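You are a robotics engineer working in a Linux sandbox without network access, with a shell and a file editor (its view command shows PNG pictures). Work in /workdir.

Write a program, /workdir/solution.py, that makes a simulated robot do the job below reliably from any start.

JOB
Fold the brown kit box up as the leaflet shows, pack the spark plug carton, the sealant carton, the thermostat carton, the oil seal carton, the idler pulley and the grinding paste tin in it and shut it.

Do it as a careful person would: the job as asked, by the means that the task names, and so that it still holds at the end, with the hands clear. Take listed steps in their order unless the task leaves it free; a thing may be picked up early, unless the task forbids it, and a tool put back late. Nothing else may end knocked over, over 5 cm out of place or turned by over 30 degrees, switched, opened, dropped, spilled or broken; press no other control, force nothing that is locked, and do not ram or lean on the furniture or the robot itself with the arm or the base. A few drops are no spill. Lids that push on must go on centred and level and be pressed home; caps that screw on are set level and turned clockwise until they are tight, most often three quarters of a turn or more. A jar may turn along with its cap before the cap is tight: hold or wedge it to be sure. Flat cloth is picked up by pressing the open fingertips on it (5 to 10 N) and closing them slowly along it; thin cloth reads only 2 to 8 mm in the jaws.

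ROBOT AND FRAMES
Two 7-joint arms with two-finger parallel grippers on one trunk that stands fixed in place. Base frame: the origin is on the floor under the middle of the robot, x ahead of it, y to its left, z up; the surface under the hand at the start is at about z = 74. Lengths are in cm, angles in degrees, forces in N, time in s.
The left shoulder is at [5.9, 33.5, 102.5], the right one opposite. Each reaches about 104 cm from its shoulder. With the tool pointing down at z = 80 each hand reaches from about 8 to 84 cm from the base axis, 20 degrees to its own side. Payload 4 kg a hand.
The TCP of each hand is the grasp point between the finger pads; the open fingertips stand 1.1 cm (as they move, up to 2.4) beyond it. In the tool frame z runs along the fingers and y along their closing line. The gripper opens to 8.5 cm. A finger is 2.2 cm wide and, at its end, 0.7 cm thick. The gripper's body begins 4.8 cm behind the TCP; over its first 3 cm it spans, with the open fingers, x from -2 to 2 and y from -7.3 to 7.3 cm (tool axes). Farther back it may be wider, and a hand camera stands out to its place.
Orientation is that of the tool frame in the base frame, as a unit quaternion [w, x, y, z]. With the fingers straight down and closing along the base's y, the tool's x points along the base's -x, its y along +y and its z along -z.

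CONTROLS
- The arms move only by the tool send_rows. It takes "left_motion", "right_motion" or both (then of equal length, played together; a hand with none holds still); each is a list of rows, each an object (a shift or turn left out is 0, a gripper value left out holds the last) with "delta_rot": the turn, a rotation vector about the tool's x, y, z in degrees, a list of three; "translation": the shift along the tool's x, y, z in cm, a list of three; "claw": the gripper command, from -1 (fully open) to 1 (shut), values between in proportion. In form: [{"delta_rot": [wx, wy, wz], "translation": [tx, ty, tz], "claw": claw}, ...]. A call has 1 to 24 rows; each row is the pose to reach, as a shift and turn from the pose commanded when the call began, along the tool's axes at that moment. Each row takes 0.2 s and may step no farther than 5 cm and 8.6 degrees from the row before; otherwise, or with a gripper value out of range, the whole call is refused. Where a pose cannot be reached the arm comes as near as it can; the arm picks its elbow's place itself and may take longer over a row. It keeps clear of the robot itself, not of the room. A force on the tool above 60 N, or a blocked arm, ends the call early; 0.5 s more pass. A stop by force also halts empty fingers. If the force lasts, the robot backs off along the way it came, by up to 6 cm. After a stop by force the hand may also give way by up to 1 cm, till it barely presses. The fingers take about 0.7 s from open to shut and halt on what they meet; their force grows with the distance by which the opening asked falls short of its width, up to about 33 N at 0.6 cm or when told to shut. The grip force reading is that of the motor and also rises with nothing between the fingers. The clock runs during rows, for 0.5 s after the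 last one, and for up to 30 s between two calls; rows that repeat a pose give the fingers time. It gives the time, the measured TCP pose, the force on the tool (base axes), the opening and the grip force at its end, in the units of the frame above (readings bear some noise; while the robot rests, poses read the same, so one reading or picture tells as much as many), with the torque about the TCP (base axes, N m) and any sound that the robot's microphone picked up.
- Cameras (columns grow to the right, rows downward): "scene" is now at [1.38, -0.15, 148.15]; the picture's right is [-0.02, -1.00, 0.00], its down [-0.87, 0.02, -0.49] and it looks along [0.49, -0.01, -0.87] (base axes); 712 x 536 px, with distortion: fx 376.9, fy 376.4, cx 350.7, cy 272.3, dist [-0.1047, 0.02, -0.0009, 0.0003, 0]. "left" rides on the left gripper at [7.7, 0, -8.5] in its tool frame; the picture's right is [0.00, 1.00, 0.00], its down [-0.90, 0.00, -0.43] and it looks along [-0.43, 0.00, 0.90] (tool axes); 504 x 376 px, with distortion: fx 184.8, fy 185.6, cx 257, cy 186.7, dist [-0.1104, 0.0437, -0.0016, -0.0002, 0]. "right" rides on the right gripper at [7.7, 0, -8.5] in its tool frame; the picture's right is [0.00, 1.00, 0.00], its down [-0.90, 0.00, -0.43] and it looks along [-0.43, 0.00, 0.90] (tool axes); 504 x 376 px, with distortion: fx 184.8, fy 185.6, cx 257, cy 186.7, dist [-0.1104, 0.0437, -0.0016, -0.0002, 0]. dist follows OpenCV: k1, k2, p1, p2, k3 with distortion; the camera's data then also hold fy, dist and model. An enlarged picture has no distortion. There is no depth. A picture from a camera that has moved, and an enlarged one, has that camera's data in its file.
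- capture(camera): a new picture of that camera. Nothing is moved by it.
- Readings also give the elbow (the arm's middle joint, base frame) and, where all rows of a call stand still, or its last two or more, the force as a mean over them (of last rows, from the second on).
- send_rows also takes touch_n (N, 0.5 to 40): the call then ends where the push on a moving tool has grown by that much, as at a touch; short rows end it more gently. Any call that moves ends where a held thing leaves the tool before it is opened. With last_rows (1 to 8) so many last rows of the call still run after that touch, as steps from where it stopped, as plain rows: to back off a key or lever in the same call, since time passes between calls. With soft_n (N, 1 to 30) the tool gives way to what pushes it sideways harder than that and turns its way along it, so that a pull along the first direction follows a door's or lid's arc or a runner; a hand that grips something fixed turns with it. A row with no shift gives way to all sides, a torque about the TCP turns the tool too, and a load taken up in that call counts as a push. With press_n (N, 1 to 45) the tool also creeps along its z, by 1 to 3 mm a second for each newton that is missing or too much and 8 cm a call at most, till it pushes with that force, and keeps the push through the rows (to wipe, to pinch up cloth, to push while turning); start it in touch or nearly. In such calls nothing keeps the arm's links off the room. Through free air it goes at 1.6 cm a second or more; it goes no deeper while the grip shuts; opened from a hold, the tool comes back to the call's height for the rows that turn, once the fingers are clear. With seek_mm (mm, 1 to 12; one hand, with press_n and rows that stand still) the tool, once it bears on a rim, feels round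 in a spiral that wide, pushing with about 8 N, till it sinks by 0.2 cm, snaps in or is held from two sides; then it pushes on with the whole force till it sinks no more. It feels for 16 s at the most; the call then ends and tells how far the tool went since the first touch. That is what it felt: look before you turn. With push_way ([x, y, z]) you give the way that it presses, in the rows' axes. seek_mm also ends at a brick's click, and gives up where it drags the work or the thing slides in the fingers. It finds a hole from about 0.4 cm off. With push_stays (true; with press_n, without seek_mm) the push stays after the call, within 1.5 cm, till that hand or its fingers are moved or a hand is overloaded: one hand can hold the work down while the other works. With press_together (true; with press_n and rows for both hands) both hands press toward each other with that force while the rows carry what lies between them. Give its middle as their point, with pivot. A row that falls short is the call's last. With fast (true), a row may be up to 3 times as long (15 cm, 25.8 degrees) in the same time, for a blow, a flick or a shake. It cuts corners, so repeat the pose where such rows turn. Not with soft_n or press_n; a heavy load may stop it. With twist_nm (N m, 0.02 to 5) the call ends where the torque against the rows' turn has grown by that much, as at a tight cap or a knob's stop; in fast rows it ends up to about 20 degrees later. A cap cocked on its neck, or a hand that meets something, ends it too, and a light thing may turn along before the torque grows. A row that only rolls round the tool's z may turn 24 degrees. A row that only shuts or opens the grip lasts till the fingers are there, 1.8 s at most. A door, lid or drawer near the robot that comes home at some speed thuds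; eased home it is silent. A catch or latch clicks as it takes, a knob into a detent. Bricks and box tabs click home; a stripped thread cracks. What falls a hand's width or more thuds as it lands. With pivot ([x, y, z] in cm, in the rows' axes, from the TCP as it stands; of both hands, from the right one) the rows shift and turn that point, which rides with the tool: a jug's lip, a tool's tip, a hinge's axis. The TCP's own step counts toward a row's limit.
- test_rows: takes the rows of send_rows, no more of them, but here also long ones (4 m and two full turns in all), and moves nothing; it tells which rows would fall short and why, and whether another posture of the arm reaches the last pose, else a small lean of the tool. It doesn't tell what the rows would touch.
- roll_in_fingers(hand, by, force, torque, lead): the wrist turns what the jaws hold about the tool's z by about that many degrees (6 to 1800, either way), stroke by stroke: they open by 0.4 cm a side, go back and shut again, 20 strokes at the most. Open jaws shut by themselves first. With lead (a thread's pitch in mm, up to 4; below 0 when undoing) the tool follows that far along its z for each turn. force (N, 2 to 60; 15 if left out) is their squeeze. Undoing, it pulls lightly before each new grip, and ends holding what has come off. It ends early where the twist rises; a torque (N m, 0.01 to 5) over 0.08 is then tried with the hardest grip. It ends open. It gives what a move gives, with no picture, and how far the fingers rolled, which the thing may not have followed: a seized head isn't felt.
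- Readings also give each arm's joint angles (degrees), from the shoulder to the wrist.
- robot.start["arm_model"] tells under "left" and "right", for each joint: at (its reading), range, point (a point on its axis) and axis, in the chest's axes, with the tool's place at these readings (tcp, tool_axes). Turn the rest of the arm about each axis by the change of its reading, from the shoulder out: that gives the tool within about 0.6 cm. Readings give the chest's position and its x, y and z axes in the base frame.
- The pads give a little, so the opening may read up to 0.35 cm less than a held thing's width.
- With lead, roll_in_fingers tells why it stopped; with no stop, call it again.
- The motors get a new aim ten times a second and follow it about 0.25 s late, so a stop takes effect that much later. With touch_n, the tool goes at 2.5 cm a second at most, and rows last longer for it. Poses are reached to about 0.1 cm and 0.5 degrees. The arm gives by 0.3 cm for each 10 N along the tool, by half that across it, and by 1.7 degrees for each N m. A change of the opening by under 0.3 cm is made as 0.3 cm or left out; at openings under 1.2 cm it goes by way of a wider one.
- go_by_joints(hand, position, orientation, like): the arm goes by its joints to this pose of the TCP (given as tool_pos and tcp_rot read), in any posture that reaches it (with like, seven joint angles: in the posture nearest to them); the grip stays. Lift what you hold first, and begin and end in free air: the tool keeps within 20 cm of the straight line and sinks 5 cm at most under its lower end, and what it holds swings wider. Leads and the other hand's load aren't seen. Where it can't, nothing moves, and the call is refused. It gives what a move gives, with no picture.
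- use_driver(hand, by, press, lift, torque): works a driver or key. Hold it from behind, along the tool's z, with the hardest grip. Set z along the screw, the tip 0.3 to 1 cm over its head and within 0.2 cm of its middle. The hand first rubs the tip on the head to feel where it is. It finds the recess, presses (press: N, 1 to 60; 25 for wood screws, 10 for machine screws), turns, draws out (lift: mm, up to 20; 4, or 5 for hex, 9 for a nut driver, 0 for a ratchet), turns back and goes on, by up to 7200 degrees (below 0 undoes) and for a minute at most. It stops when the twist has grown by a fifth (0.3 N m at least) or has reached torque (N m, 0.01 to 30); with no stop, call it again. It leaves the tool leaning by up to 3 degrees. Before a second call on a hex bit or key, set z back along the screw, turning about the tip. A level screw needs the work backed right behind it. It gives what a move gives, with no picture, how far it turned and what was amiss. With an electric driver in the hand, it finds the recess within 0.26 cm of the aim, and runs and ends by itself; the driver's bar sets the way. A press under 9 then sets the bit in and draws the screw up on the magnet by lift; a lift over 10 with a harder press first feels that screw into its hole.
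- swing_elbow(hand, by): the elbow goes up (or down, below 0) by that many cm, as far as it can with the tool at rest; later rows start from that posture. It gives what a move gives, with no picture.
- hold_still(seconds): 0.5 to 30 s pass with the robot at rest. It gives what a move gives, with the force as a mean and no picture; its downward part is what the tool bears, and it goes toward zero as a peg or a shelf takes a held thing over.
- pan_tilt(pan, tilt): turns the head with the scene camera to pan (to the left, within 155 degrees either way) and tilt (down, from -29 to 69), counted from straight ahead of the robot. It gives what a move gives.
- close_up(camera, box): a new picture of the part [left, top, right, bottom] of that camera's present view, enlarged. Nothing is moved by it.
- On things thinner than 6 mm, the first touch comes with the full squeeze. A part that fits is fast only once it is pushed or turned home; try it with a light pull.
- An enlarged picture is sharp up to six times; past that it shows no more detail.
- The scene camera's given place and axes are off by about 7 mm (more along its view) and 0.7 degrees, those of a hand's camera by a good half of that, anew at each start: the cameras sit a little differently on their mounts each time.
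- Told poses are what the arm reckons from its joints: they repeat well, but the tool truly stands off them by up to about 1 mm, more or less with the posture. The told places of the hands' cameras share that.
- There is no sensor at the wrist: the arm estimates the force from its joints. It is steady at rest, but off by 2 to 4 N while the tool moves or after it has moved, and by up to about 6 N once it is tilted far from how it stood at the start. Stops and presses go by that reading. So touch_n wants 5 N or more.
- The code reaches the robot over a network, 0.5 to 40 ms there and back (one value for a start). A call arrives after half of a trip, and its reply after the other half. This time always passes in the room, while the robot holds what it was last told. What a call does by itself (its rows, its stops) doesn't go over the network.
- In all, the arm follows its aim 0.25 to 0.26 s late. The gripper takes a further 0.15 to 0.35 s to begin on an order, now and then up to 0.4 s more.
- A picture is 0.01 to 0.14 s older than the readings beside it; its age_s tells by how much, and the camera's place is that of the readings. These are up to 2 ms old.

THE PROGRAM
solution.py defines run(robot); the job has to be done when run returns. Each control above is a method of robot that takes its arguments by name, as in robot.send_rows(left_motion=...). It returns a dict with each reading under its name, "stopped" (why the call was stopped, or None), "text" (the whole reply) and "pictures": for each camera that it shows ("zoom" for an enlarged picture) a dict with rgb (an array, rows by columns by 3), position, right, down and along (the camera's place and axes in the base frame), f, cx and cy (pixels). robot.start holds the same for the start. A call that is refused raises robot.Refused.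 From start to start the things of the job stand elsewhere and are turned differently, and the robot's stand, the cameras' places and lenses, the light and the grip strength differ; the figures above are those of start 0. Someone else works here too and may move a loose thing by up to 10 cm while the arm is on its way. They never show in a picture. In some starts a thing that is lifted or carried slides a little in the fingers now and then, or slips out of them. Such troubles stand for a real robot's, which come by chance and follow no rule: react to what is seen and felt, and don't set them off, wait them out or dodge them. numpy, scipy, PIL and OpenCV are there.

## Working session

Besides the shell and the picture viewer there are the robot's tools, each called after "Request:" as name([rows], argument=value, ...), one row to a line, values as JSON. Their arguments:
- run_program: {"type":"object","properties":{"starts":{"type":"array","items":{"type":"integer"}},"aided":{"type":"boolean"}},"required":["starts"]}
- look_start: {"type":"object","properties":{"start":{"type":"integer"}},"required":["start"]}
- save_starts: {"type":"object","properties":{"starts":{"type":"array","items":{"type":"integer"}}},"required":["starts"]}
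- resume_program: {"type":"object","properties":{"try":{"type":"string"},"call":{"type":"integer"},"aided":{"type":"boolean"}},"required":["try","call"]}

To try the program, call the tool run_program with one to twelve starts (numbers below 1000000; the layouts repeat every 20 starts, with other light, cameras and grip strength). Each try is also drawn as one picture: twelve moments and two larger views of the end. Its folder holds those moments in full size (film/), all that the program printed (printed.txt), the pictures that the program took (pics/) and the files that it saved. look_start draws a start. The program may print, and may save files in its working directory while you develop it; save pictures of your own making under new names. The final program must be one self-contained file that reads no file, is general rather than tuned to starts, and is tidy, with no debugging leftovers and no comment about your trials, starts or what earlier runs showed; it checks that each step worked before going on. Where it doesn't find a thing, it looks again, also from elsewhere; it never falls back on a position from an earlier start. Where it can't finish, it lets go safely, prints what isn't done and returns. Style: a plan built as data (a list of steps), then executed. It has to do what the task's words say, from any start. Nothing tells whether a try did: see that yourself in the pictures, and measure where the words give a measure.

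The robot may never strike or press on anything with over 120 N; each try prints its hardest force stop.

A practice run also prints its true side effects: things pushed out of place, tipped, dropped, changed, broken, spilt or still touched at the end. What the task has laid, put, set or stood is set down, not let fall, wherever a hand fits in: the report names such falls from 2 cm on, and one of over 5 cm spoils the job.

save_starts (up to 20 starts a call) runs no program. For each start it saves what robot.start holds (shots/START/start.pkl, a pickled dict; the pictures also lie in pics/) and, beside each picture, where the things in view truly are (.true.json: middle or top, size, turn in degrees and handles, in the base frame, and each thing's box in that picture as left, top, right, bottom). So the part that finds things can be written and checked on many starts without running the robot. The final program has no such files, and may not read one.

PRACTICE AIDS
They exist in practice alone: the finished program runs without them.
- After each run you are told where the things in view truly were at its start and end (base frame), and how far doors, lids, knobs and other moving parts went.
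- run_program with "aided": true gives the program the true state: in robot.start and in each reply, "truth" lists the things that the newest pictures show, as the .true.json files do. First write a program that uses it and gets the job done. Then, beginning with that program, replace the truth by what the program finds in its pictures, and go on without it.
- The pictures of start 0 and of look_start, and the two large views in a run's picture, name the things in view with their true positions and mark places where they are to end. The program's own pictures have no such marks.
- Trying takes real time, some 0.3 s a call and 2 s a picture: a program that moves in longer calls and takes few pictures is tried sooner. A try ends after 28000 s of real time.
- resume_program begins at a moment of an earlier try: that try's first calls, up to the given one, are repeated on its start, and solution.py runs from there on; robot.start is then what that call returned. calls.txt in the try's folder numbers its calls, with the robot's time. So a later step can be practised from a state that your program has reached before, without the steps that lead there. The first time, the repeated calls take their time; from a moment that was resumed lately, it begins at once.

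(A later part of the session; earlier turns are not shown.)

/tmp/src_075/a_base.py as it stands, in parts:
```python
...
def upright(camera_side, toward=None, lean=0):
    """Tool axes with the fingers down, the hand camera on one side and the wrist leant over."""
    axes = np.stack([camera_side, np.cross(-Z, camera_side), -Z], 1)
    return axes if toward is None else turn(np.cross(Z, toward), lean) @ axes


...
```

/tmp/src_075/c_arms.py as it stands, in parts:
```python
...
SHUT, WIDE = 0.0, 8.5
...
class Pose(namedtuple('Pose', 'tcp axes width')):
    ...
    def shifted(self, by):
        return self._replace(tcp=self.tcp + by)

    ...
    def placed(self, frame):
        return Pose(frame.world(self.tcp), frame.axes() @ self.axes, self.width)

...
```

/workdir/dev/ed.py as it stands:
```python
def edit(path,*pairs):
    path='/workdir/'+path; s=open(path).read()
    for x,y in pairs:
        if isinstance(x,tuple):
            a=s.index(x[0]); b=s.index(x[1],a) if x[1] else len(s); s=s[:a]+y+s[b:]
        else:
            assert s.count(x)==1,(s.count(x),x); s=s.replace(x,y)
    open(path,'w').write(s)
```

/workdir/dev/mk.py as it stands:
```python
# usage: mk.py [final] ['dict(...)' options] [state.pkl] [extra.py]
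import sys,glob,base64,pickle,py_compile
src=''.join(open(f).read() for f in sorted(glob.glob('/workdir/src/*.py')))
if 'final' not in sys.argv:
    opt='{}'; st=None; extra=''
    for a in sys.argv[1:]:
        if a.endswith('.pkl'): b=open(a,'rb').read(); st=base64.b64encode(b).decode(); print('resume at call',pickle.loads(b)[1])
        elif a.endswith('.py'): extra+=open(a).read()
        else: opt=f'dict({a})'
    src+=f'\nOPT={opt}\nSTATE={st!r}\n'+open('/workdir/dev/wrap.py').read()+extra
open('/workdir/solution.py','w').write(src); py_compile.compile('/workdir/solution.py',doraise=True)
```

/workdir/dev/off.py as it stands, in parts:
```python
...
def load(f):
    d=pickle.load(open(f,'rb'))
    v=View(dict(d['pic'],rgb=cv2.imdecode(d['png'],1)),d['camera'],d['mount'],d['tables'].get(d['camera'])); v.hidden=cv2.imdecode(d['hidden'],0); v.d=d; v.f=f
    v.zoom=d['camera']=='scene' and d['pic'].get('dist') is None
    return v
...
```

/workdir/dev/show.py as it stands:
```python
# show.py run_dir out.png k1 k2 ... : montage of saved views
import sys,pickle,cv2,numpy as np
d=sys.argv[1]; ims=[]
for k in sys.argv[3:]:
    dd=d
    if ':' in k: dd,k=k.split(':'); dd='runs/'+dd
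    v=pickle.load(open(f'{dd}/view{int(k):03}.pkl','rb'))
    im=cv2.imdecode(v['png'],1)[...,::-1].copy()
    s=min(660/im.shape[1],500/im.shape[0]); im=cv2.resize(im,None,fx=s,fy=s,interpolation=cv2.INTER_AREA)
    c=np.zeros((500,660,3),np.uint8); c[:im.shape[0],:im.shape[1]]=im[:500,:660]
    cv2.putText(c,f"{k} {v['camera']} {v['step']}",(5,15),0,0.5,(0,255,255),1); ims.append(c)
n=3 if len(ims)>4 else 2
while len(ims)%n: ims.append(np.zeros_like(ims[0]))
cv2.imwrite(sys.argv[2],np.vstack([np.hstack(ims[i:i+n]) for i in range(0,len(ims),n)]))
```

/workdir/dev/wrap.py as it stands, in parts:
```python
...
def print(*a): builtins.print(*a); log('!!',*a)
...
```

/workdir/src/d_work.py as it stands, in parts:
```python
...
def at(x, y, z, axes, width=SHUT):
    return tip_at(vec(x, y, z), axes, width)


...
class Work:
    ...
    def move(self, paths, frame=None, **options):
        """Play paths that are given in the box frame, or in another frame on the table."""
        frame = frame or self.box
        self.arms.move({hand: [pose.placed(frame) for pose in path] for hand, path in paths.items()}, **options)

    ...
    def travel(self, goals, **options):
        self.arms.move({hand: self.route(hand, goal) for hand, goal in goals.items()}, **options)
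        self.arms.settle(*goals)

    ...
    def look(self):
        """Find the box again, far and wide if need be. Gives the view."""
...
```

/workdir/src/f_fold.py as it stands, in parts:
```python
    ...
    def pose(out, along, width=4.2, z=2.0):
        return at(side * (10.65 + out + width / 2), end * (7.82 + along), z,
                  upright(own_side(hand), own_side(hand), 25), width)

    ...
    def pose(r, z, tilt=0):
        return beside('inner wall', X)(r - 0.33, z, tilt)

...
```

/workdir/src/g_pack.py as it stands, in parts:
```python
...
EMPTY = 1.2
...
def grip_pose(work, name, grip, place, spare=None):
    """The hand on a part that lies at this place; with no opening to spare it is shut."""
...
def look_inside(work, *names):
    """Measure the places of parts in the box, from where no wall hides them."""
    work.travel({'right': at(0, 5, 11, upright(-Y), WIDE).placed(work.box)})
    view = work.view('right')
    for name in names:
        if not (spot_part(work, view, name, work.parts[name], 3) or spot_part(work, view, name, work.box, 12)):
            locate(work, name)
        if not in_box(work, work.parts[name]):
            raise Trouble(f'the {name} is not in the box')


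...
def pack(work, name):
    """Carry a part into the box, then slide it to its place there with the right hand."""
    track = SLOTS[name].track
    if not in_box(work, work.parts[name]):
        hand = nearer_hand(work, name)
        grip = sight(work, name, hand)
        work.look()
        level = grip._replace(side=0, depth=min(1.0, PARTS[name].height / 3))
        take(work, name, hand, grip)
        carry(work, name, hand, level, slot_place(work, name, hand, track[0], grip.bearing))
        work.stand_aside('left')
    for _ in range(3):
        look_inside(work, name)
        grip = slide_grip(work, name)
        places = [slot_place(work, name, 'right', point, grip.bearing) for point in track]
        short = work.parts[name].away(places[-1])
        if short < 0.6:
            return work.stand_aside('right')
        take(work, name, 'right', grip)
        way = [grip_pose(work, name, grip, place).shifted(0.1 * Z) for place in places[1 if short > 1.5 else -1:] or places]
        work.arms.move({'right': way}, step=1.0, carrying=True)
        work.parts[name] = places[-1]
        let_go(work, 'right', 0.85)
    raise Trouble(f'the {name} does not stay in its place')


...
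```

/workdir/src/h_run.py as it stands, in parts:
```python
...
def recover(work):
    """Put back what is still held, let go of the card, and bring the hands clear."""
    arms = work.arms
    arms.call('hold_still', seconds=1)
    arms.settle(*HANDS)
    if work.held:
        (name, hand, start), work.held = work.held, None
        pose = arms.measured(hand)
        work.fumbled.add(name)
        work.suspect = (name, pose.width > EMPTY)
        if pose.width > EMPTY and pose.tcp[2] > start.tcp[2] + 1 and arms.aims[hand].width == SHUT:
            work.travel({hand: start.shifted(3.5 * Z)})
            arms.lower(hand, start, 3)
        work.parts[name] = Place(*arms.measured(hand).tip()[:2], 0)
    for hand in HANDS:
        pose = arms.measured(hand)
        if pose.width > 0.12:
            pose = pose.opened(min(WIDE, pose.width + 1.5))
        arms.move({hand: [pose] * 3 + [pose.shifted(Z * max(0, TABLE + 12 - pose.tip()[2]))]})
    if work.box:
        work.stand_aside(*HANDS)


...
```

```bash
cd /workdir; grep -H "!!\|MOVED" runs/06[2-9]*/log.txt runs/075*/log.txt | cut -c1-170 | head -70; cat dev/cond.py
```

```text
runs/062_start121/log.txt:    MOVED spark plug carton [35.4, 26.9, 75.2] [35.0, 30.8, 75.2]
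runs/062_start121/log.txt:    MOVED sealant carton [59.8, 19.9, 75.1] [63.9, 25.0, 75.1]
runs/062_start121/log.txt:!! pack the spark plug carton: the spark plug carton is not in the fingers
runs/062_start122/log.txt:!! pack the idler pulley: the idler pulley is not in the fingers
runs/062_start123/log.txt:    MOVED spark plug carton [51.0, 21.3, 75.2] [69.0, 19.9, 75.2]
runs/062_start123/log.txt:!! pack the oil seal carton: stopped in row 5 (right hand): the held thing left the tool; the commanded pose is now the measured one
runs/062_start124/log.txt:    MOVED thermostat carton [37.0, -36.9, 75.4] [37.0, -39.1, 75.4]
runs/062_start124/log.txt:    MOVED grinding paste tin [41.6, 8.5, 75.2] [37.1, 22.1, 75.2]
runs/062_start124/log.txt:    MOVED idler pulley [57.4, -42.1, 75.2] [59.1, -43.0, 75.2]
runs/062_start126/log.txt:!! pack the oil seal carton: stopped in row 9 (right hand): the held thing left the tool; the commanded pose is now the measured one
runs/062_start127/log.txt:    MOVED thermostat carton [50.4, -29.0, 75.4] [56.0, -34.1, 75.4]
runs/062_start127/log.txt:!! roll the front wall over the ears: the inner wall is not in the fingers
runs/062_start127/log.txt:!! pack the sealant carton: the sealant carton is not in the fingers
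runs/064_start123/log.txt:!! the held thing left the tool (injected)
runs/064_start123/log.txt:    MOVED spark plug carton [69.0, 19.9, 75.2] [61.2, 14.9, 76.3]
runs/064_start123/log.txt:!! the held thing left the tool (injected)
runs/064_start123/log.txt:!! the held thing left the tool (injected)
runs/064_start123/log.txt:!! the held thing left the tool (injected)
runs/064_start123/log.txt:!! the held thing left the tool (injected)
runs/064_start123/log.txt:    MOVED grinding paste tin [65.3, 28.4, 75.2] [70.7, 33.8, 75.2]
runs/064_start123/log.txt:!! the held thing left the tool (injected)
runs/065_start129/log.txt:!! clear the way: stopped in row 4 (left hand): the force on the tool changed by as much as was asked; the commanded pose now lies on the row's 
runs/065_start129/log.txt:    MOVED spark plug carton [50.8, 20.8, 75.2] [59.9, 30.0, 75.2]
runs/065_start130/log.txt:    MOVED spark plug carton [34.7, 29.8, 75.2] [35.1, 30.9, 75.2]
runs/065_start131/log.txt:!! pack the idler pulley: stopped in row 6 (right hand): the held thing left the tool; the commanded pose is now the measured one
runs/065_start132/log.txt:!! clear the way: the idler pulley is not in the fingers
runs/065_start132/log.txt:    MOVED idler pulley [27.6, -22.5, 75.2] [33.0, -44.1, 75.2]
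runs/065_start132/log.txt:!! pack the spark plug carton: stopped in row 5 (left hand): the held thing left the tool; the commanded pose is now the measured one
runs/065_start133/log.txt:!! clear the way: the spark plug carton is not in the fingers
runs/065_start133/log.txt:    MOVED spark plug carton [33.9, 20.4, 75.2] [36.1, 29.9, 75.2]
runs/065_start134/log.txt:!! clear the way: stopped in row 5 (left hand): the held thing left the tool; the commanded pose is now the measured one
runs/065_start134/log.txt:    MOVED spark plug carton [46.2, 29.3, 75.2] [62.0, 31.1, 75.2]
runs/065_start137/log.txt:    MOVED spark plug carton [57.5, 33.7, 75.2] [62.0, 37.0, 75.2]
runs/065_start138/log.txt:    MOVED spark plug carton [66.8, 23.4, 75.2] [67.1, 24.9, 75.2]
runs/065_start139/log.txt:!! clear the way: there is no free spot for the sealant carton
runs/065_start139/log.txt:!! clear the way: there is no free spot for the sealant carton
runs/065_start139/log.txt:!! clear the way: there is no free spot for the sealant carton
runs/065_start139/log.txt:!! clear the way: there is no free spot for the sealant carton
runs/065_start139/log.txt:!! Not done: clear the way
runs/067_start141/log.txt:    MOVED spark plug carton [35.4, 26.9, 75.2] [34.1, 30.8, 75.2]
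runs/067_start141/log.txt:    MOVED sealant carton [59.8, 19.9, 75.1] [63.9, 24.9, 75.1]
runs/067_start142/log.txt:!! pack the thermostat carton: stopped in row 5 (right hand): the held thing left the tool; the commanded pose is now the measured one
runs/067_start143/log.txt:    MOVED spark plug carton [51.0, 21.3, 75.2] [70.0, 20.2, 75.2]
runs/067_start144/log.txt:    MOVED thermostat carton [37.0, -36.9, 75.4] [38.0, -39.1, 75.4]
runs/067_start144/log.txt:    MOVED grinding paste tin [41.6, 8.5, 75.2] [36.1, 20.6, 75.2]
runs/067_start144/log.txt:!! pack the idler pulley: stopped in row 6 (right hand): the held thing left the tool; the commanded pose is now the measured one
runs/067_start145/log.txt:!! move the blank: the wall is not in the fingers
runs/067_start145/log.txt:!! move the blank: the wall is not in the fingers
runs/067_start145/log.txt:!! move the blank: the wall is not in the fingers
runs/067_start145/log.txt:!! move the blank: the wall is not in the fingers
runs/067_start145/log.txt:!! Not done: move the blank
runs/067_start146/log.txt:!! pack the thermostat carton: stopped in row 8 (right hand): the held thing left the tool; the commanded pose is now the measured one
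runs/067_start147/log.txt:!! find the blank: the cameras do not agree about the blank
runs/067_start147/log.txt:!! find the blank: the cameras do not agree about the blank
runs/067_start147/log.txt:!! find the blank: the cameras do not agree about the blank
runs/067_start147/log.txt:!! find the blank: the cameras do not agree about the blank
runs/067_start147/log.txt:!! Not done: find the blank
runs/067_start149/log.txt:!! pack the idler pulley: the idler pulley is not in the fingers
runs/067_start150/log.txt:    MOVED spark plug carton [34.7, 29.8, 75.2] [35.1, 30.9, 75.2]
runs/067_start150/log.txt:!! pack the grinding paste tin: the grinding paste tin is not in the fingers
runs/067_start151/log.txt:!! roll the front wall over the ears: the inner wall is not in the fingers
runs/075_start152/log.txt:    MOVED idler pulley [27.6, -22.5, 75.2] [31.9, -42.9, 75.2]
runs/075_start153/log.txt:    MOVED spark plug carton [33.9, 20.4, 75.2] [34.0, 23.9, 75.2]
runs/075_start155/log.txt:!! pack the grinding paste tin: the grinding paste tin is not in the fingers
runs/075_start156/log.txt:!! roll the front wall over the ears: the inner wall is not in the fingers
runs/075_start157/log.txt:    MOVED spark plug carton [57.5, 33.7, 75.2] [61.5, 36.8, 75.2]
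runs/075_start157/log.txt:    MOVED thermostat carton [54.4, -34.4, 75.4] [64.1, -35.6, 75.4]
runs/075_start158/log.txt:    MOVED spark plug carton [66.8, 23.4, 75.2] [67.0, 24.9, 75.2]
runs/075_start158/log.txt:!! pack the thermostat carton: the thermostat carton is not in the fingers
runs/075_start158/log.txt:!! pack the thermostat carton: stopped in row 10 (right hand): the held thing left the tool; the commanded pose is now the measured one
import sys,re
out=''; step=''
for l in open(sys.argv[1]+'/log.txt'):
    l=l.rstrip('\n'); s=None
    if l.startswith('#'):
        m=re.match(r'#(\d+) (.*) call (\d+)',l); step=m[2]; s=f' #{m[1]}'
    elif m:=re.match(r'\s+look (\d+) agree (\S+) moved \[(.*?)\]( err \[(.*)\])?',l):
        mv=[float(x) for x in m[3].split()]; e=[float(x) for x in m[5].split()] if m[5] else [0,0,0]
        if float(m[2])<0.8 or max(abs(mv[0]),abs(mv[1]),abs(mv[2])/3)>0.8 or max(abs(e[0]),abs(e[1]),abs(e[2])/4)>0.25: s=f' <look{m[1]} {m[2]} mv{mv} e{e}>'
    elif m:=re.match(r'\s+hinge (\d+) (.*) true (\S+) seen (\S+)',l): s=f" {m[3][:4]}>{m[4]}" if m[3]!='None' and abs(float(m[3])-float(m[4]))>(11 if 'ear' in m[2] else 4.5) or m[2]=='lid' else ''
    elif m:=re.match(r'\s+part (\d+) (.{7}) (\w+) score (\S+)( at \[(.*?)\])?( err \[(.*?)\] (z\S+) tilt (\S+))?',l):
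        e=[float(x) for x in m[8].split()] if m[8] else None
        quiet=m[3]=='True' and float(m[4])>0.66 and not(e and (max(abs(e[0]),abs(e[1]),abs(e[2])/8)>(0.65 if 'find' in step else 0.4) or float(m[10])>3)) and 'all' not in sys.argv[2]
        s='.' if quiet else f" [{m[1]} {m[2][:3]}{'' if m[3]=='True' else ' NO'} {m[4]} {','.join(m[6].split()) if m[6] else ''}"+(f' e{e}' if e and max(abs(e[0]),abs(e[1]),abs(e[2])/8)>0.35 else '')+(f' {m[9]} tilt{m[10]}' if e and float(m[10])>3 else '')+']'
    elif 'held ' in l[:14]:
        if sys.argv[2:] and 'held' in sys.argv[2]: s='\n'+l
    elif 'heard: click, click' in l and 'stopped' not in l: s=''
    elif 'the held thing left the tool' in l and re.match(r'\s+\d+ \d+s',l) and '#19' not in out: s=''
    elif 'joint margin' in l and (int(re.search(r'\((\d+|-\d+)',l)[1])>3 and float(l.split()[-1])<50): s=''
    elif 'MOVED' in l or l.startswith('    box ['): s=''
    elif 'joint margin' in l: s=' '+l.strip().replace('joint margin','jm').replace('force','F')
    elif l.startswith('    mounts'): s=' '+(l[l.index('err'):] if 'err' in l else '')
    elif re.match(r'\s+\d+ \d+s',l): s='\n    '+re.sub(r'(\d+s) .*?\|',r'\1 |',l.strip(),count=1) if not(sys.argv[2:] and 'angles' in sys.argv[2]) else '\n'+l
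    else: s='\n'+l[:140]
    if s: out+=s
print(out.strip())
```

```bash
cd /workdir; sed -n '/^#19/,$p' runs/075_start152/log.txt | grep -v "held [0-9]" | grep "look\|part\|^#" | cut -c1-150
```

```text
#19 pack the spark plug carton call 167 t=378
    part 49 spark p True score 0.82 at [67.2 40.8] err [-0.   0.1  0. ] z1.2 tilt 0
    look 50 agree 0.99 moved [0.01 0.   0.06] err [-0.01 -0.01  0.16]
    part 51 spark p True score 0.80 at [-4.2 -1.2] err [-0.  -0.1  0. ] z1.5 tilt 0
    part 52 spark p True score 0.74 at [-6.4 -2.4] err [ 0.  -0.1  0. ] z1.5 tilt 0
#20 pack the idler pulley call 188 t=419
    part 53 idler p True score 0.82 at [ 31.9 -43.1] err [ 0.  -0.2  0. ] z1.2 tilt 0
    look 54 agree 0.99 moved [-0.07 -0.01 -0.12] err [ 0.01 -0.02 -0.03]
    part 55 idler p True score 0.83 at [-0.5  4. ] err [ 0.1 -0.1  0. ] z1.5 tilt 0
    part 56 idler p True score 0.76 at [-6.1  4.8] err [-0.  -0.1  0. ] z1.5 tilt 0
#21 pack the sealant carton call 208 t=451
    part 57 sealant True score 0.84 at [39.8 31.4] err [ 0.1  0.1 -1. ] z1.1 tilt 0
    look 58 agree 0.99 moved [-0.02  0.01  0.08] err [-0.   -0.01  0.05]
    part 59 sealant True score 0.73 at [3.5 3.2] err [ 0.1 -0.1  0. ] z1.4 tilt 0
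    part 60 sealant True score 0.74 at [3.4 5.7] err [ 0.1 -0.1  0. ] z1.4 tilt 0
#22 pack the thermostat carton call 229 t=495
    part 61 thermos True score 0.80 at [ 61.3 -35.2] err [-0.  -0.1  0. ] z1.4 tilt 0
    look 62 agree 0.99 moved [-0.  0. -0.] err [-0.   -0.01  0.05]
    part 63 thermos True score 0.83 at [ 3.8 -2.1] err [ 0.1 -0.2  0. ] z1.7 tilt 0
    part 64 thermos True score 0.73 at [ 6.3 -3.9] err [ 0.  -0.1  0. ] z1.7 tilt 0
#23 pack the grinding paste tin call 249 t=525
    part 65 grindin True score 0.84 at [47.4 40.9] err [0.  0.2 0. ] z1.2 tilt 0
    look 66 agree 0.99 moved [ 0.03 -0.    0.07] err [ 0.03 -0.01  0.19]
    part 67 grindin True score 0.86 at [0.7 0.9] err [ 0.  -0.1  0. ] z1.5 tilt 0
    part 68 grindin True score 0.77 at [6.4 1.6] err [-0.  -0.1  0. ] z1.5 tilt 0
#24 pack the oil seal carton call 270 t=565
    part 69 oil sea True score 0.81 at [ 35.4 -34.8] err [-0.  0.  0.] z0.9 tilt 0
    look 70 agree 0.99 moved [ 0.   -0.    0.01] err [ 0.03 -0.01  0.13]
    part 71 oil sea True score 0.76 at [-0.2 -1.4] err [ 0.1 -0.1  0. ] z1.2 tilt 0
#25 see that all is packed call 283 t=588
    part 72 spark p True score 0.73 at [-6.4 -2.2] err [-0. -0.  0.] z1.5 tilt 0
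    part 72 idler p True score 0.76 at [-6.   4.8] err [ 0.1 -0.1  0. ] z1.5 tilt 0
    part 72 sealant True score 0.75 at [3.3 5.7] err [-0.1 -0.1  0. ] z1.4 tilt 0
    part 72 thermos True score 0.71 at [ 6.2 -3.8] err [-0.  -0.1  0. ] z1.7 tilt 0
    part 72 grindin True score 0.77 at [6.4 1.6] err [-0.  -0.1  0. ] z1.5 tilt 0
    part 72 oil sea True score 0.76 at [-0.3 -1.4] err [ 0.1 -0.1  0. ] z1.2 tilt 0
#26 shut the lid call 286 t=594
    look 73 agree 0.99 moved [-0.  0. -0.] err [ 0.03 -0.01  0.2 ]
    look 74 agree 1.00 moved [-0.01  0.03 -0.16] err [ 0.02  0.03 -0.04]
```

```bash
cd /workdir; sed -n '/^#14/,/^#15/p' runs/075_start156/log.txt | cut -c1-220; sed -n '/^#14/,/^#15/p' runs/067_start151/log.txt | cut -c1-220
cat > /tmp/e.py <<'EOF'
import sys; sys.path.insert(0,'/workdir/dev')
from ed import edit
edit('src/g_pack.py',
("""    \"\"\"Measure the places of parts in the box, from where no wall hides them.\"\"\"
    work.travel({'right': at(0, 5, 11, upright(-Y), WIDE).placed(work.box)})
""","""    \"\"\"Measure the places of the box and of parts in it, from where no wall hides them.\"\"\"
    work.travel({'right': at(0, 5, 11, upright(-Y), WIDE).placed(work.box)})
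    work.look()
"""),
("""        way = [grip_pose(work, name, grip, place).shifted(0.1 * Z) for place in places[1 if short > 1.5 else -1:] or places]
        work.arms.move({'right': way}, step=1.0, carrying=True)
""","""        ahead = places[1:] if short > 1.5 and len(places) > 1 else places[-1:]
        way = [grip_pose(work, name, grip, place).shifted(0.1 * Z) for place in ahead]
        work.arms.move({'right': way}, step=1.0, carrying=True)
"""))
edit('src/h_run.py',
("""        work.fumbled.add(name)
        work.suspect = (name, pose.width > EMPTY)
        if pose.width > EMPTY and pose.tcp[2] > start.tcp[2] + 1 and arms.aims[hand].width == SHUT:
""","""        lifted = pose.tcp[2] > start.tcp[2] + 1 and arms.aims[hand].width == SHUT
        work.fumbled.add(name)
        work.suspect = (name, pose.width > EMPTY and not lifted)
        if pose.width > EMPTY and lifted:
"""))
EOF
python3 /tmp/e.py; python3 dev/mk.py "save=1"
```

```text
#14 roll the front wall over the ears call 87 t=204
    look 32 agree 1.00 moved [-0.01 -0.    0.01] err [0.06 0.01 0.43]
!! roll the front wall over the ears: the inner wall is not in the fingers
    look 34 agree 1.00 moved [ 0.14  0.1  -0.37] err [0.1  0.01 0.06]
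    part 33 spark p True score 0.75 at [49.9 26.4] err [-0.1  0.1  0. ] z1.2 tilt 0
    part 33 sealant True score 0.75 at [63.4 25.1] err [-0.1  0.1  0. ] z1.1 tilt 0
    part 33 thermos True score 0.76 at [ 53.8 -53.7] err [0.2 0.1 1. ] z1.4 tilt 0
    part 33 oil sea True score 0.76 at [ 51.5 -42.4] err [ 0.2 -0.   4. ] z0.9 tilt 0
    part 33 idler p True score 0.61 at [ 66.5 -43.6] err [0.2 0.  0. ] z1.2 tilt 0
    part 33 grindin True score 0.79 at [49.4 37.5] err [-0.1  0.   0. ] z1.2 tilt 0
    look 35 agree 1.00 moved [ 0. -0.  0.] err [0.11 0.   0.06]
    111 273s FW=89 wt=8 iw=129 nbe=89 fw=87 ffe=90 fbe=87 |r tip[ 4.5 -7.2  3.9] F[-2.  1.  1.] w2.20 stopped in row 7 (right hand): the held thing left the tool; the commanded pose is now the
    118 287s FW=90 wt=82 iw=97 nw=89 nfe=90 nbe=89 fw=89 ffe=90 |r tip[ 4.5 -7.8  1.4] F[ 1. -4.  2.] w1.56 heard: click, click 
    look 36 agree 1.00 moved [0.13 0.38 1.18] err [ 0.03 -0.02  0.17]
    hinge 36 front wall true 89.5 seen 89.0 | FW=90 wt=82 iw=97 nfe=90 ffe=90
#15 fold the near wing call 123 t=293
#14 roll the front wall over the ears call 87 t=199
    look 32 agree 1.00 moved [0.02 0.01 0.05] err [0.15 0.22 0.6 ]
!! roll the front wall over the ears: the inner wall is not in the fingers
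    look 34 agree 0.91 moved [ 0.05  0.37 -0.49] err [0.11 0.19 0.73]
    part 33 spark p True score 0.65 at [46.1 27.3] err [-0.2  0.   1. ] z1.2 tilt 0
    part 33 sealant True score 0.72 at [73.1 21.8] err [0.  0.4 0. ] z1.1 tilt 0
    part 33 thermos True score 0.78 at [ 41.6 -45.9] err [0.4 0.3 0. ] z1.4 tilt 0
    part 33 oil sea True score 0.79 at [ 55.7 -51.2] err [0.5 0.5 1. ] z0.9 tilt 0
    part 33 idler p True score 0.82 at [ 38.7 -34.7] err [0.4 0.3 0. ] z1.2 tilt 0
    part 33 grindin True score 0.79 at [56.9 38.5] err [-0.2  0.1  0. ] z1.2 tilt 0
    look 35 agree 0.88 moved [-0.    0.02  0.01] err [0.11 0.2  0.79]
    111 267s FW=90 wt=11 iw=135 nbe=87 fw=88 ffe=90 fbe=88 |r tip[ 4.6 -7.5  3.3] F[-0.  1.  0.] w2.24 stopped in row 9 (right hand): the held thing left the tool; the commanded pose is now the
    120 283s FW=90 wt=81 iw=98 nw=89 nfe=90 nbe=87 fw=89 ffe=90 |r tip[ 4.7 -8.   1.6] F[ 2. -4.  1.] w1.60 heard: click, click 
    look 36 agree 1.00 moved [-0.18 -0.04  2.35] err [0.13 0.16 0.62]
    hinge 36 front wall true 89.5 seen 89.0 | FW=90 wt=81 iw=98 nfe=90 ffe=90
#15 fold the near wing call 125 t=290
```

```bash
cd /workdir; python3 dev/show.py runs/075_start156 /tmp/a.png 32 34 067_start151:32 067_start151:34; sed -n '86,96p' runs/075_start156/calls.txt | cut -c1-200; python3 - <<'EOF'
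import pickle
for d in ('075_start156','067_start151','062_start127'):
    for k in range(28,40):
        try: v=pickle.load(open(f'/workdir/runs/{d}/view{k:03}.pkl','rb'))
        except Exception as e: continue
        if 'roll' in v['step']: print(d,k,v['n'],{a:round(b) for a,b in v['tangles'].items() if a in('front wall','wall top','inner wall')},v['tbox'])
EOF
```

```text
86 204.4 s close_up
87 204.5 s capture
88 208.3 s send_rows
89 208.3 s close_up
90 212.1 s send_rows
91 213.0 s send_rows
92 217.2 s send_rows
93 219.7 s send_rows
94 223.3 s send_rows
95 225.0 s send_rows
96 226.7 s send_rows
075_start156 32 89 {'front wall': 0, 'wall top': 0, 'inner wall': 0} (55.0, -13.4, 0.0)
075_start156 33 99 {'front wall': 0, 'wall top': 0, 'inner wall': 0} (55.1, -13.3, 0.0)
075_start156 34 100 {'front wall': 0, 'wall top': 0, 'inner wall': 0} (55.1, -13.3, 0.0)
075_start156 35 102 {'front wall': 0, 'wall top': 0, 'inner wall': 0} (55.1, -13.3, 0.0)
075_start156 36 122 {'front wall': 90, 'wall top': 82, 'inner wall': 97} (55.3, -12.9, 1.072881419087551)
075_start156 37 123 {'front wall': 90, 'wall top': 82, 'inner wall': 97} (55.3, -12.9, 1.072881419087551)
067_start151 32 89 {'front wall': 0, 'wall top': 0, 'inner wall': 0} (51.9, -15.5, 2.432488034110823)
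067_start151 33 99 {'front wall': 0, 'wall top': 0, 'inner wall': 50} (52.0, -15.1, 1.8122386677703066)
067_start151 34 100 {'front wall': 0, 'wall top': 0, 'inner wall': 50} (52.0, -15.1, 1.8122386677703066)
067_start151 35 102 {'front wall': 0, 'wall top': 0, 'inner wall': 50} (52.0, -15.1, 1.774686401324368)
067_start151 36 124 {'front wall': 90, 'wall top': 81, 'inner wall': 98} (51.8, -15.1, 4.286960629950428)
067_start151 37 125 {'front wall': 90, 'wall top': 81, 'inner wall': 98} (51.8, -15.1, 4.286960629950428)
062_start127 34 100 {'front wall': 0, 'wall top': 0, 'inner wall': 0} (49.7, -8.3, -0.6583509581467808)
062_start127 35 110 {'front wall': 0, 'wall top': 0, 'inner wall': 0} (49.9, -8.2, -1.0971752254500682)
062_start127 36 111 {'front wall': 0, 'wall top': 0, 'inner wall': 0} (49.9, -8.2, -1.0971752254500682)
062_start127 37 113 {'front wall': 0, 'wall top': 0, 'inner wall': 0} (49.9, -8.2, -1.1166102705400818)
062_start127 38 134 {'front wall': 90, 'wall top': 85, 'inner wall': 94} (49.9, -7.7, 0.7864693488417345)
062_start127 39 135 {'front wall': 90, 'wall top': 85, 'inner wall': 94} (49.9, -7.7, 0.7864693488417345)
```

View /tmp/a.png

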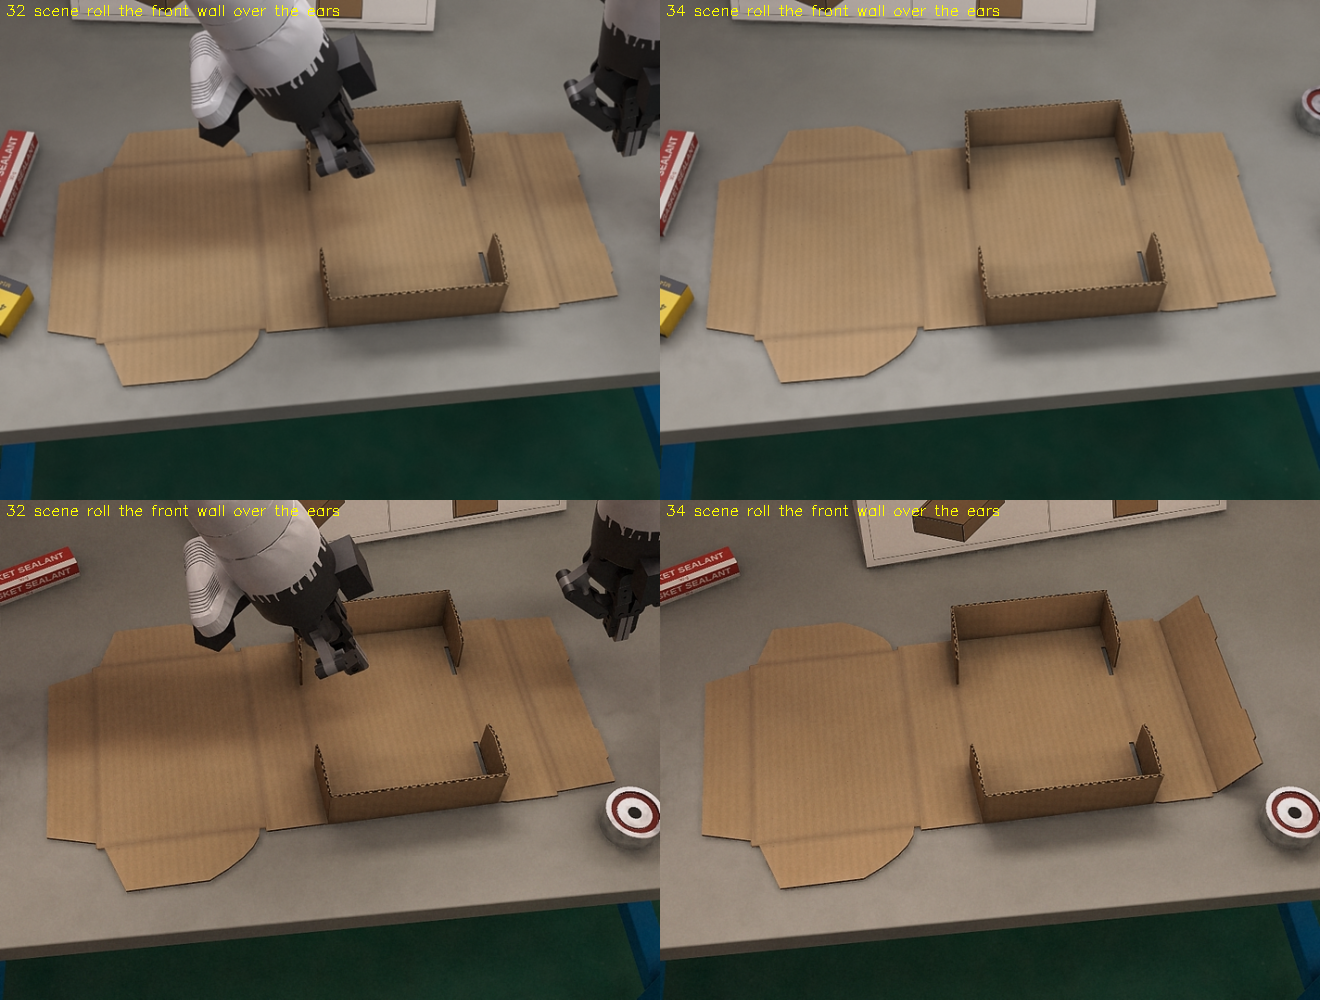

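Request:
run_program(starts=[164,166,168,169,170,171,172,173,174,175,176,177], aided=true)

```text
start 164: the program ran to its end; ended at 683 s after 346 calls; force stops 0; side effects: none; picture: runs/080_start164/film.png
truly, at the start (base frame, cm): brown kit box middle [52.6, -18.4, 74.1], turned -24.0 degrees; spark plug carton middle [41.2, 30.6, 75.2], turned -8.0 degrees; brown kit box inside top [52.7, -18.2, 74.3], turned -24.0 degrees; sealant carton middle [67.8, 24.9, 75.1], turned 10.0 degrees; thermostat carton middle [37.0, -36.9, 75.4], turned 75.0 degrees; oil seal carton middle [36.8, -50.5, 74.9], turned 4.0 degrees; idler pulley middle [57.4, -42.1, 75.2], turned 60.0 degrees; grinding paste tin middle [41.6, 8.5, 75.2], turned -104.0 degrees; brown kit box left lid wing middle [50.3, 6.2, 74.1], turned to 0.0 degrees (shut 90.0, open 0.0); brown kit box lid flap middle [65.4, 9.8, 74.1], turned to 0.0 degrees (shut 90.0, open 0.0); brown kit box lid middle [61.3, 0.9, 74.1], turned to 0.0 degrees (shut 90.0, open 0.0); brown kit box left back ear middle [44.9, -3.1, 74.1], turned to 0.0 degrees (shut 90.0, open 0.0); brown kit box wall top middle [46.9, -30.9, 74.1], turned to -0.0 degrees (shut 90.0, open 0.0); brown kit box front wall middle [48.1, -28.2, 74.1], turned to -0.0 degrees (shut 90.0, open 0.0); brown kit box back wall middle [57.1, -8.5, 74.1], turned to -0.0 degrees (shut 90.0, open 0.0); brown kit box inner wall middle [45.7, -33.6, 74.1], turned to -0.0 degrees (shut 90.0, open 0.0)
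truly, at the end (base frame, cm): brown kit box middle [51.6, -10.3, 74.1], turned 1.0 degrees; brown kit box wall top middle [51.8, -18.2, 79.5], turned to 84.1 degrees (shut 90.0, open 0.0); brown kit box front wall middle [51.8, -18.5, 76.8], turned to 89.5 degrees (shut 90.0, open 0.0); brown kit box inner wall middle [51.7, -17.8, 76.9], turned to 95.0 degrees (shut 90.0, open 0.0); brown kit box lid flap middle [51.7, -17.3, 76.7], turned to 85.7 degrees (shut 90.0, open 0.0); brown kit box left front ear middle [44.0, -18.3, 76.8], turned to 89.6 degrees (shut 90.0, open 0.0); brown kit box lid middle [51.6, -9.6, 79.2], turned to 94.1 degrees (shut 90.0, open 0.0); brown kit box right side middle [62.3, -10.2, 76.8], turned to 89.6 degrees (shut 90.0, open 0.0); brown kit box right lid wing middle [61.8, -9.7, 77.1], turned to 90.4 degrees (shut 90.0, open 0.0); brown kit box left side middle [41.0, -10.5, 76.8], turned to 89.6 degrees (shut 90.0, open 0.0); brown kit box left lid wing middle [41.4, -10.0, 77.1], turned to 90.0 degrees (shut 90.0, open 0.0); brown kit box back wall middle [51.5, -2.1, 76.8], turned to 87.7 degrees (shut 90.0, open 0.0); brown kit box left back ear middle [43.8, -2.6, 76.8], turned to 89.6 degrees (shut 90.0, open 0.0); short boot middle [48.8, -70.2, 74.9], turned -180.0 degrees; leaflet middle [88.6, -13.3, 87.3], turned -105.0 degrees
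truly, parts that move: brown kit box left lid wing turns from 90 (shut) to 0 (open) degrees: 0 at the start, 0 to 159.4 on the way, 90 at the end; brown kit box lid flap turns from 90 (shut) to 0 (open) degrees: 0 at the start, 0 to 119.2 on the way, 85.7 at the end; brown kit box lid turns from 90 (shut) to 0 (open) degrees: 0 at the start, -1.5 to 94.1 on the way, 94.1 at the end; brown kit box left back ear turns from 90 (shut) to 0 (open) degrees: 0 at the start, -78.2 to 159.3 on the way, 89.6 at the end; brown kit box wall top turns from 90 (shut) to 0 (open) degrees: -0 at the start, -0 to 84.4 on the way, 84.1 at the end; brown kit box front wall turns from 90 (shut) to 0 (open) degrees: -0 at the start, -0.1 to 90.5 on the way, 89.5 at the end; brown kit box back wall turns from 90 (shut) to 0 (open) degrees: -0 at the start, -0.1 to 87.7 on the way, 87.7 at the end; brown kit box inner wall turns from 90 (shut) to 0 (open) degrees: -0 at the start, -0 to 127.9 on the way, 95 at the end
clear the way: the grinding paste tin is not in the fingers

start 166: the program ran to its end; ended at 677 s after 332 calls; force stops 0; side effects: none; picture: runs/080_start166/film.png
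truly, at the start (base frame, cm): brown kit box middle [56.6, -18.4, 74.1], turned 8.0 degrees; spark plug carton middle [78.9, 15.0, 75.2], turned 132.0 degrees; brown kit box inside top [56.6, -18.2, 74.3], turned 8.0 degrees; sealant carton middle [68.6, 20.7, 75.1], turned 109.0 degrees; thermostat carton middle [55.4, -50.5, 75.4], turned -131.0 degrees; oil seal carton middle [53.6, -59.8, 74.9], turned 144.0 degrees; idler pulley middle [82.5, -51.2, 75.2], turned -98.0 degrees; grinding paste tin middle [49.2, 21.5, 75.2], turned 164.0 degrees; brown kit box left lid wing middle [41.6, 1.3, 74.1], turned to 0.0 degrees (shut 90.0, open 0.0); brown kit box lid middle [53.8, 2.6, 74.1], turned to 0.0 degrees (shut 90.0, open 0.0); brown kit box left back ear middle [42.0, -9.5, 74.1], turned to 0.0 degrees (shut 90.0, open 0.0); brown kit box lid flap middle [52.5, 12.3, 74.1], turned to 0.0 degrees (shut 90.0, open 0.0); brown kit box back wall middle [55.2, -7.6, 74.1], turned to -0.0 degrees (shut 90.0, open 0.0); brown kit box right lid wing middle [65.9, 4.5, 74.1], turned to 0.0 degrees (shut 90.0, open 0.0); brown kit box left front ear middle [44.8, -30.8, 74.1], turned to -0.0 degrees (shut 90.0, open 0.0); brown kit box left side middle [43.4, -20.1, 74.1], turned to 0.0 degrees (shut 90.0, open 0.0)
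truly, at the end (base frame, cm): brown kit box middle [56.2, -15.6, 74.1], turned 2.0 degrees; brown kit box wall top middle [56.4, -23.4, 79.5], turned to 80.8 degrees (shut 90.0, open 0.0); brown kit box front wall middle [56.5, -23.8, 76.8], turned to 89.5 degrees (shut 90.0, open 0.0); brown kit box inner wall middle [56.4, -23.1, 77.0], turned to 98.4 degrees (shut 90.0, open 0.0); brown kit box lid flap middle [56.4, -22.6, 76.7], turned to 85.7 degrees (shut 90.0, open 0.0); brown kit box left front ear middle [48.7, -23.7, 76.8], turned to 89.6 degrees (shut 90.0, open 0.0); brown kit box lid middle [56.2, -14.9, 79.2], turned to 94.1 degrees (shut 90.0, open 0.0); brown kit box right side middle [66.8, -15.2, 76.8], turned to 89.6 degrees (shut 90.0, open 0.0); brown kit box right lid wing middle [66.3, -14.8, 77.1], turned to 90.5 degrees (shut 90.0, open 0.0); brown kit box left side middle [45.5, -15.9, 76.8], turned to 89.6 degrees (shut 90.0, open 0.0); brown kit box left lid wing middle [46.0, -15.5, 77.1], turned to 89.4 degrees (shut 90.0, open 0.0); brown kit box back wall middle [55.9, -7.3, 76.8], turned to 87.8 degrees (shut 90.0, open 0.0); brown kit box left back ear middle [48.2, -8.0, 76.8], turned to 89.8 degrees (shut 90.0, open 0.0); leaflet middle [91.1, -15.5, 87.3], turned -87.0 degrees
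truly, parts that move: brown kit box left lid wing turns from 90 (shut) to 0 (open) degrees: 0 at the start, 0 to 158.5 on the way, 89.4 at the end; brown kit box lid turns from 90 (shut) to 0 (open) degrees: 0 at the start, -1.9 to 94.1 on the way, 94.1 at the end; brown kit box left back ear turns from 90 (shut) to 0 (open) degrees: 0 at the start, -77.9 to 159.1 on the way, 89.8 at the end; brown kit box lid flap turns from 90 (shut) to 0 (open) degrees: 0 at the start, 0 to 117 on the way, 85.7 at the end; brown kit box back wall turns from 90 (shut) to 0 (open) degrees: -0 at the start, -0.2 to 87.8 on the way, 87.8 at the end; brown kit box right lid wing turns from 90 (shut) to 0 (open) degrees: 0 at the start, 0 to 161.4 on the way, 90.5 at the end; brown kit box left front ear turns from 90 (shut) to 0 (open) degrees: -0 at the start, -78 to 159.7 on the way, 89.6 at the end; brown kit box left side turns from 90 (shut) to 0 (open) degrees: 0 at the start, 0 to 160.9 on the way, 89.6 at the end
pack the idler pulley: stopped in row 4 (right hand): the force on the tool changed by as much as was asked; the commanded pose now lies on the row's line, as far along as the tool got
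pack the idler pulley: a pose was out of reach

start 168: the program ran to its end; ended at 640 s after 317 calls; force stops 0; side effects: none; picture: runs/080_start168/film.png
truly, at the start (base frame, cm): brown kit box middle [57.3, -7.8, 74.1], turned -12.0 degrees; spark plug carton middle [50.3, 32.0, 75.2], turned -80.0 degrees; brown kit box inside top [57.3, -7.6, 74.3], turned -12.0 degrees; sealant carton middle [82.1, 26.1, 75.1], turned 116.0 degrees; thermostat carton middle [42.3, -30.4, 75.4], turned -28.0 degrees; oil seal carton middle [47.0, -42.9, 74.9], turned 136.0 degrees; idler pulley middle [72.9, -37.5, 75.2], turned 147.0 degrees; grinding paste tin middle [60.2, 37.0, 75.2], turned -136.0 degrees; brown kit box inner wall middle [53.8, -24.1, 74.1], turned to -0.0 degrees (shut 90.0, open 0.0); brown kit box wall top middle [54.4, -21.3, 74.1], turned to -0.0 degrees (shut 90.0, open 0.0); brown kit box front wall middle [55.0, -18.4, 74.1], turned to -0.0 degrees (shut 90.0, open 0.0); brown kit box left front ear middle [42.0, -15.5, 74.1], turned to -0.0 degrees (shut 90.0, open 0.0); brown kit box left lid wing middle [49.8, 15.8, 74.1], turned to 0.0 degrees (shut 90.0, open 0.0); brown kit box left back ear middle [46.6, 5.5, 74.1], turned to 0.0 degrees (shut 90.0, open 0.0); brown kit box right front ear middle [68.1, -21.1, 74.1], turned to -0.0 degrees (shut 90.0, open 0.0); brown kit box left side middle [44.3, -5.0, 74.1], turned to 0.0 degrees (shut 90.0, open 0.0)
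truly, at the end (base frame, cm): brown kit box middle [55.8, -7.9, 74.1], turned -1.0 degrees; brown kit box wall top middle [55.7, -15.8, 79.5], turned to 83.7 degrees (shut 90.0, open 0.0); brown kit box front wall middle [55.6, -16.1, 76.8], turned to 89.5 degrees (shut 90.0, open 0.0); brown kit box inner wall middle [55.7, -15.4, 76.9], turned to 95.4 degrees (shut 90.0, open 0.0); brown kit box lid flap middle [55.7, -14.9, 76.6], turned to 85.3 degrees (shut 90.0, open 0.0); brown kit box left front ear middle [47.9, -15.6, 76.8], turned to 89.6 degrees (shut 90.0, open 0.0); brown kit box lid middle [55.8, -7.2, 79.1], turned to 94.5 degrees (shut 90.0, open 0.0); brown kit box left side middle [45.1, -7.7, 76.8], turned to 89.7 degrees (shut 90.0, open 0.0); brown kit box left lid wing middle [45.6, -7.3, 77.1], turned to 90.6 degrees (shut 90.0, open 0.0); brown kit box right side middle [66.5, -8.1, 76.8], turned to 89.7 degrees (shut 90.0, open 0.0); brown kit box right lid wing middle [66.0, -7.7, 77.1], turned to 90.8 degrees (shut 90.0, open 0.0); brown kit box back wall middle [55.9, 0.3, 76.8], turned to 87.7 degrees (shut 90.0, open 0.0); brown kit box left back ear middle [48.2, 0.1, 76.8], turned to 89.5 degrees (shut 90.0, open 0.0); short boot middle [53.8, -65.2, 74.9], turned -180.0 degrees; short boot middle [41.8, -68.7, 74.9], turned 0.0 degrees
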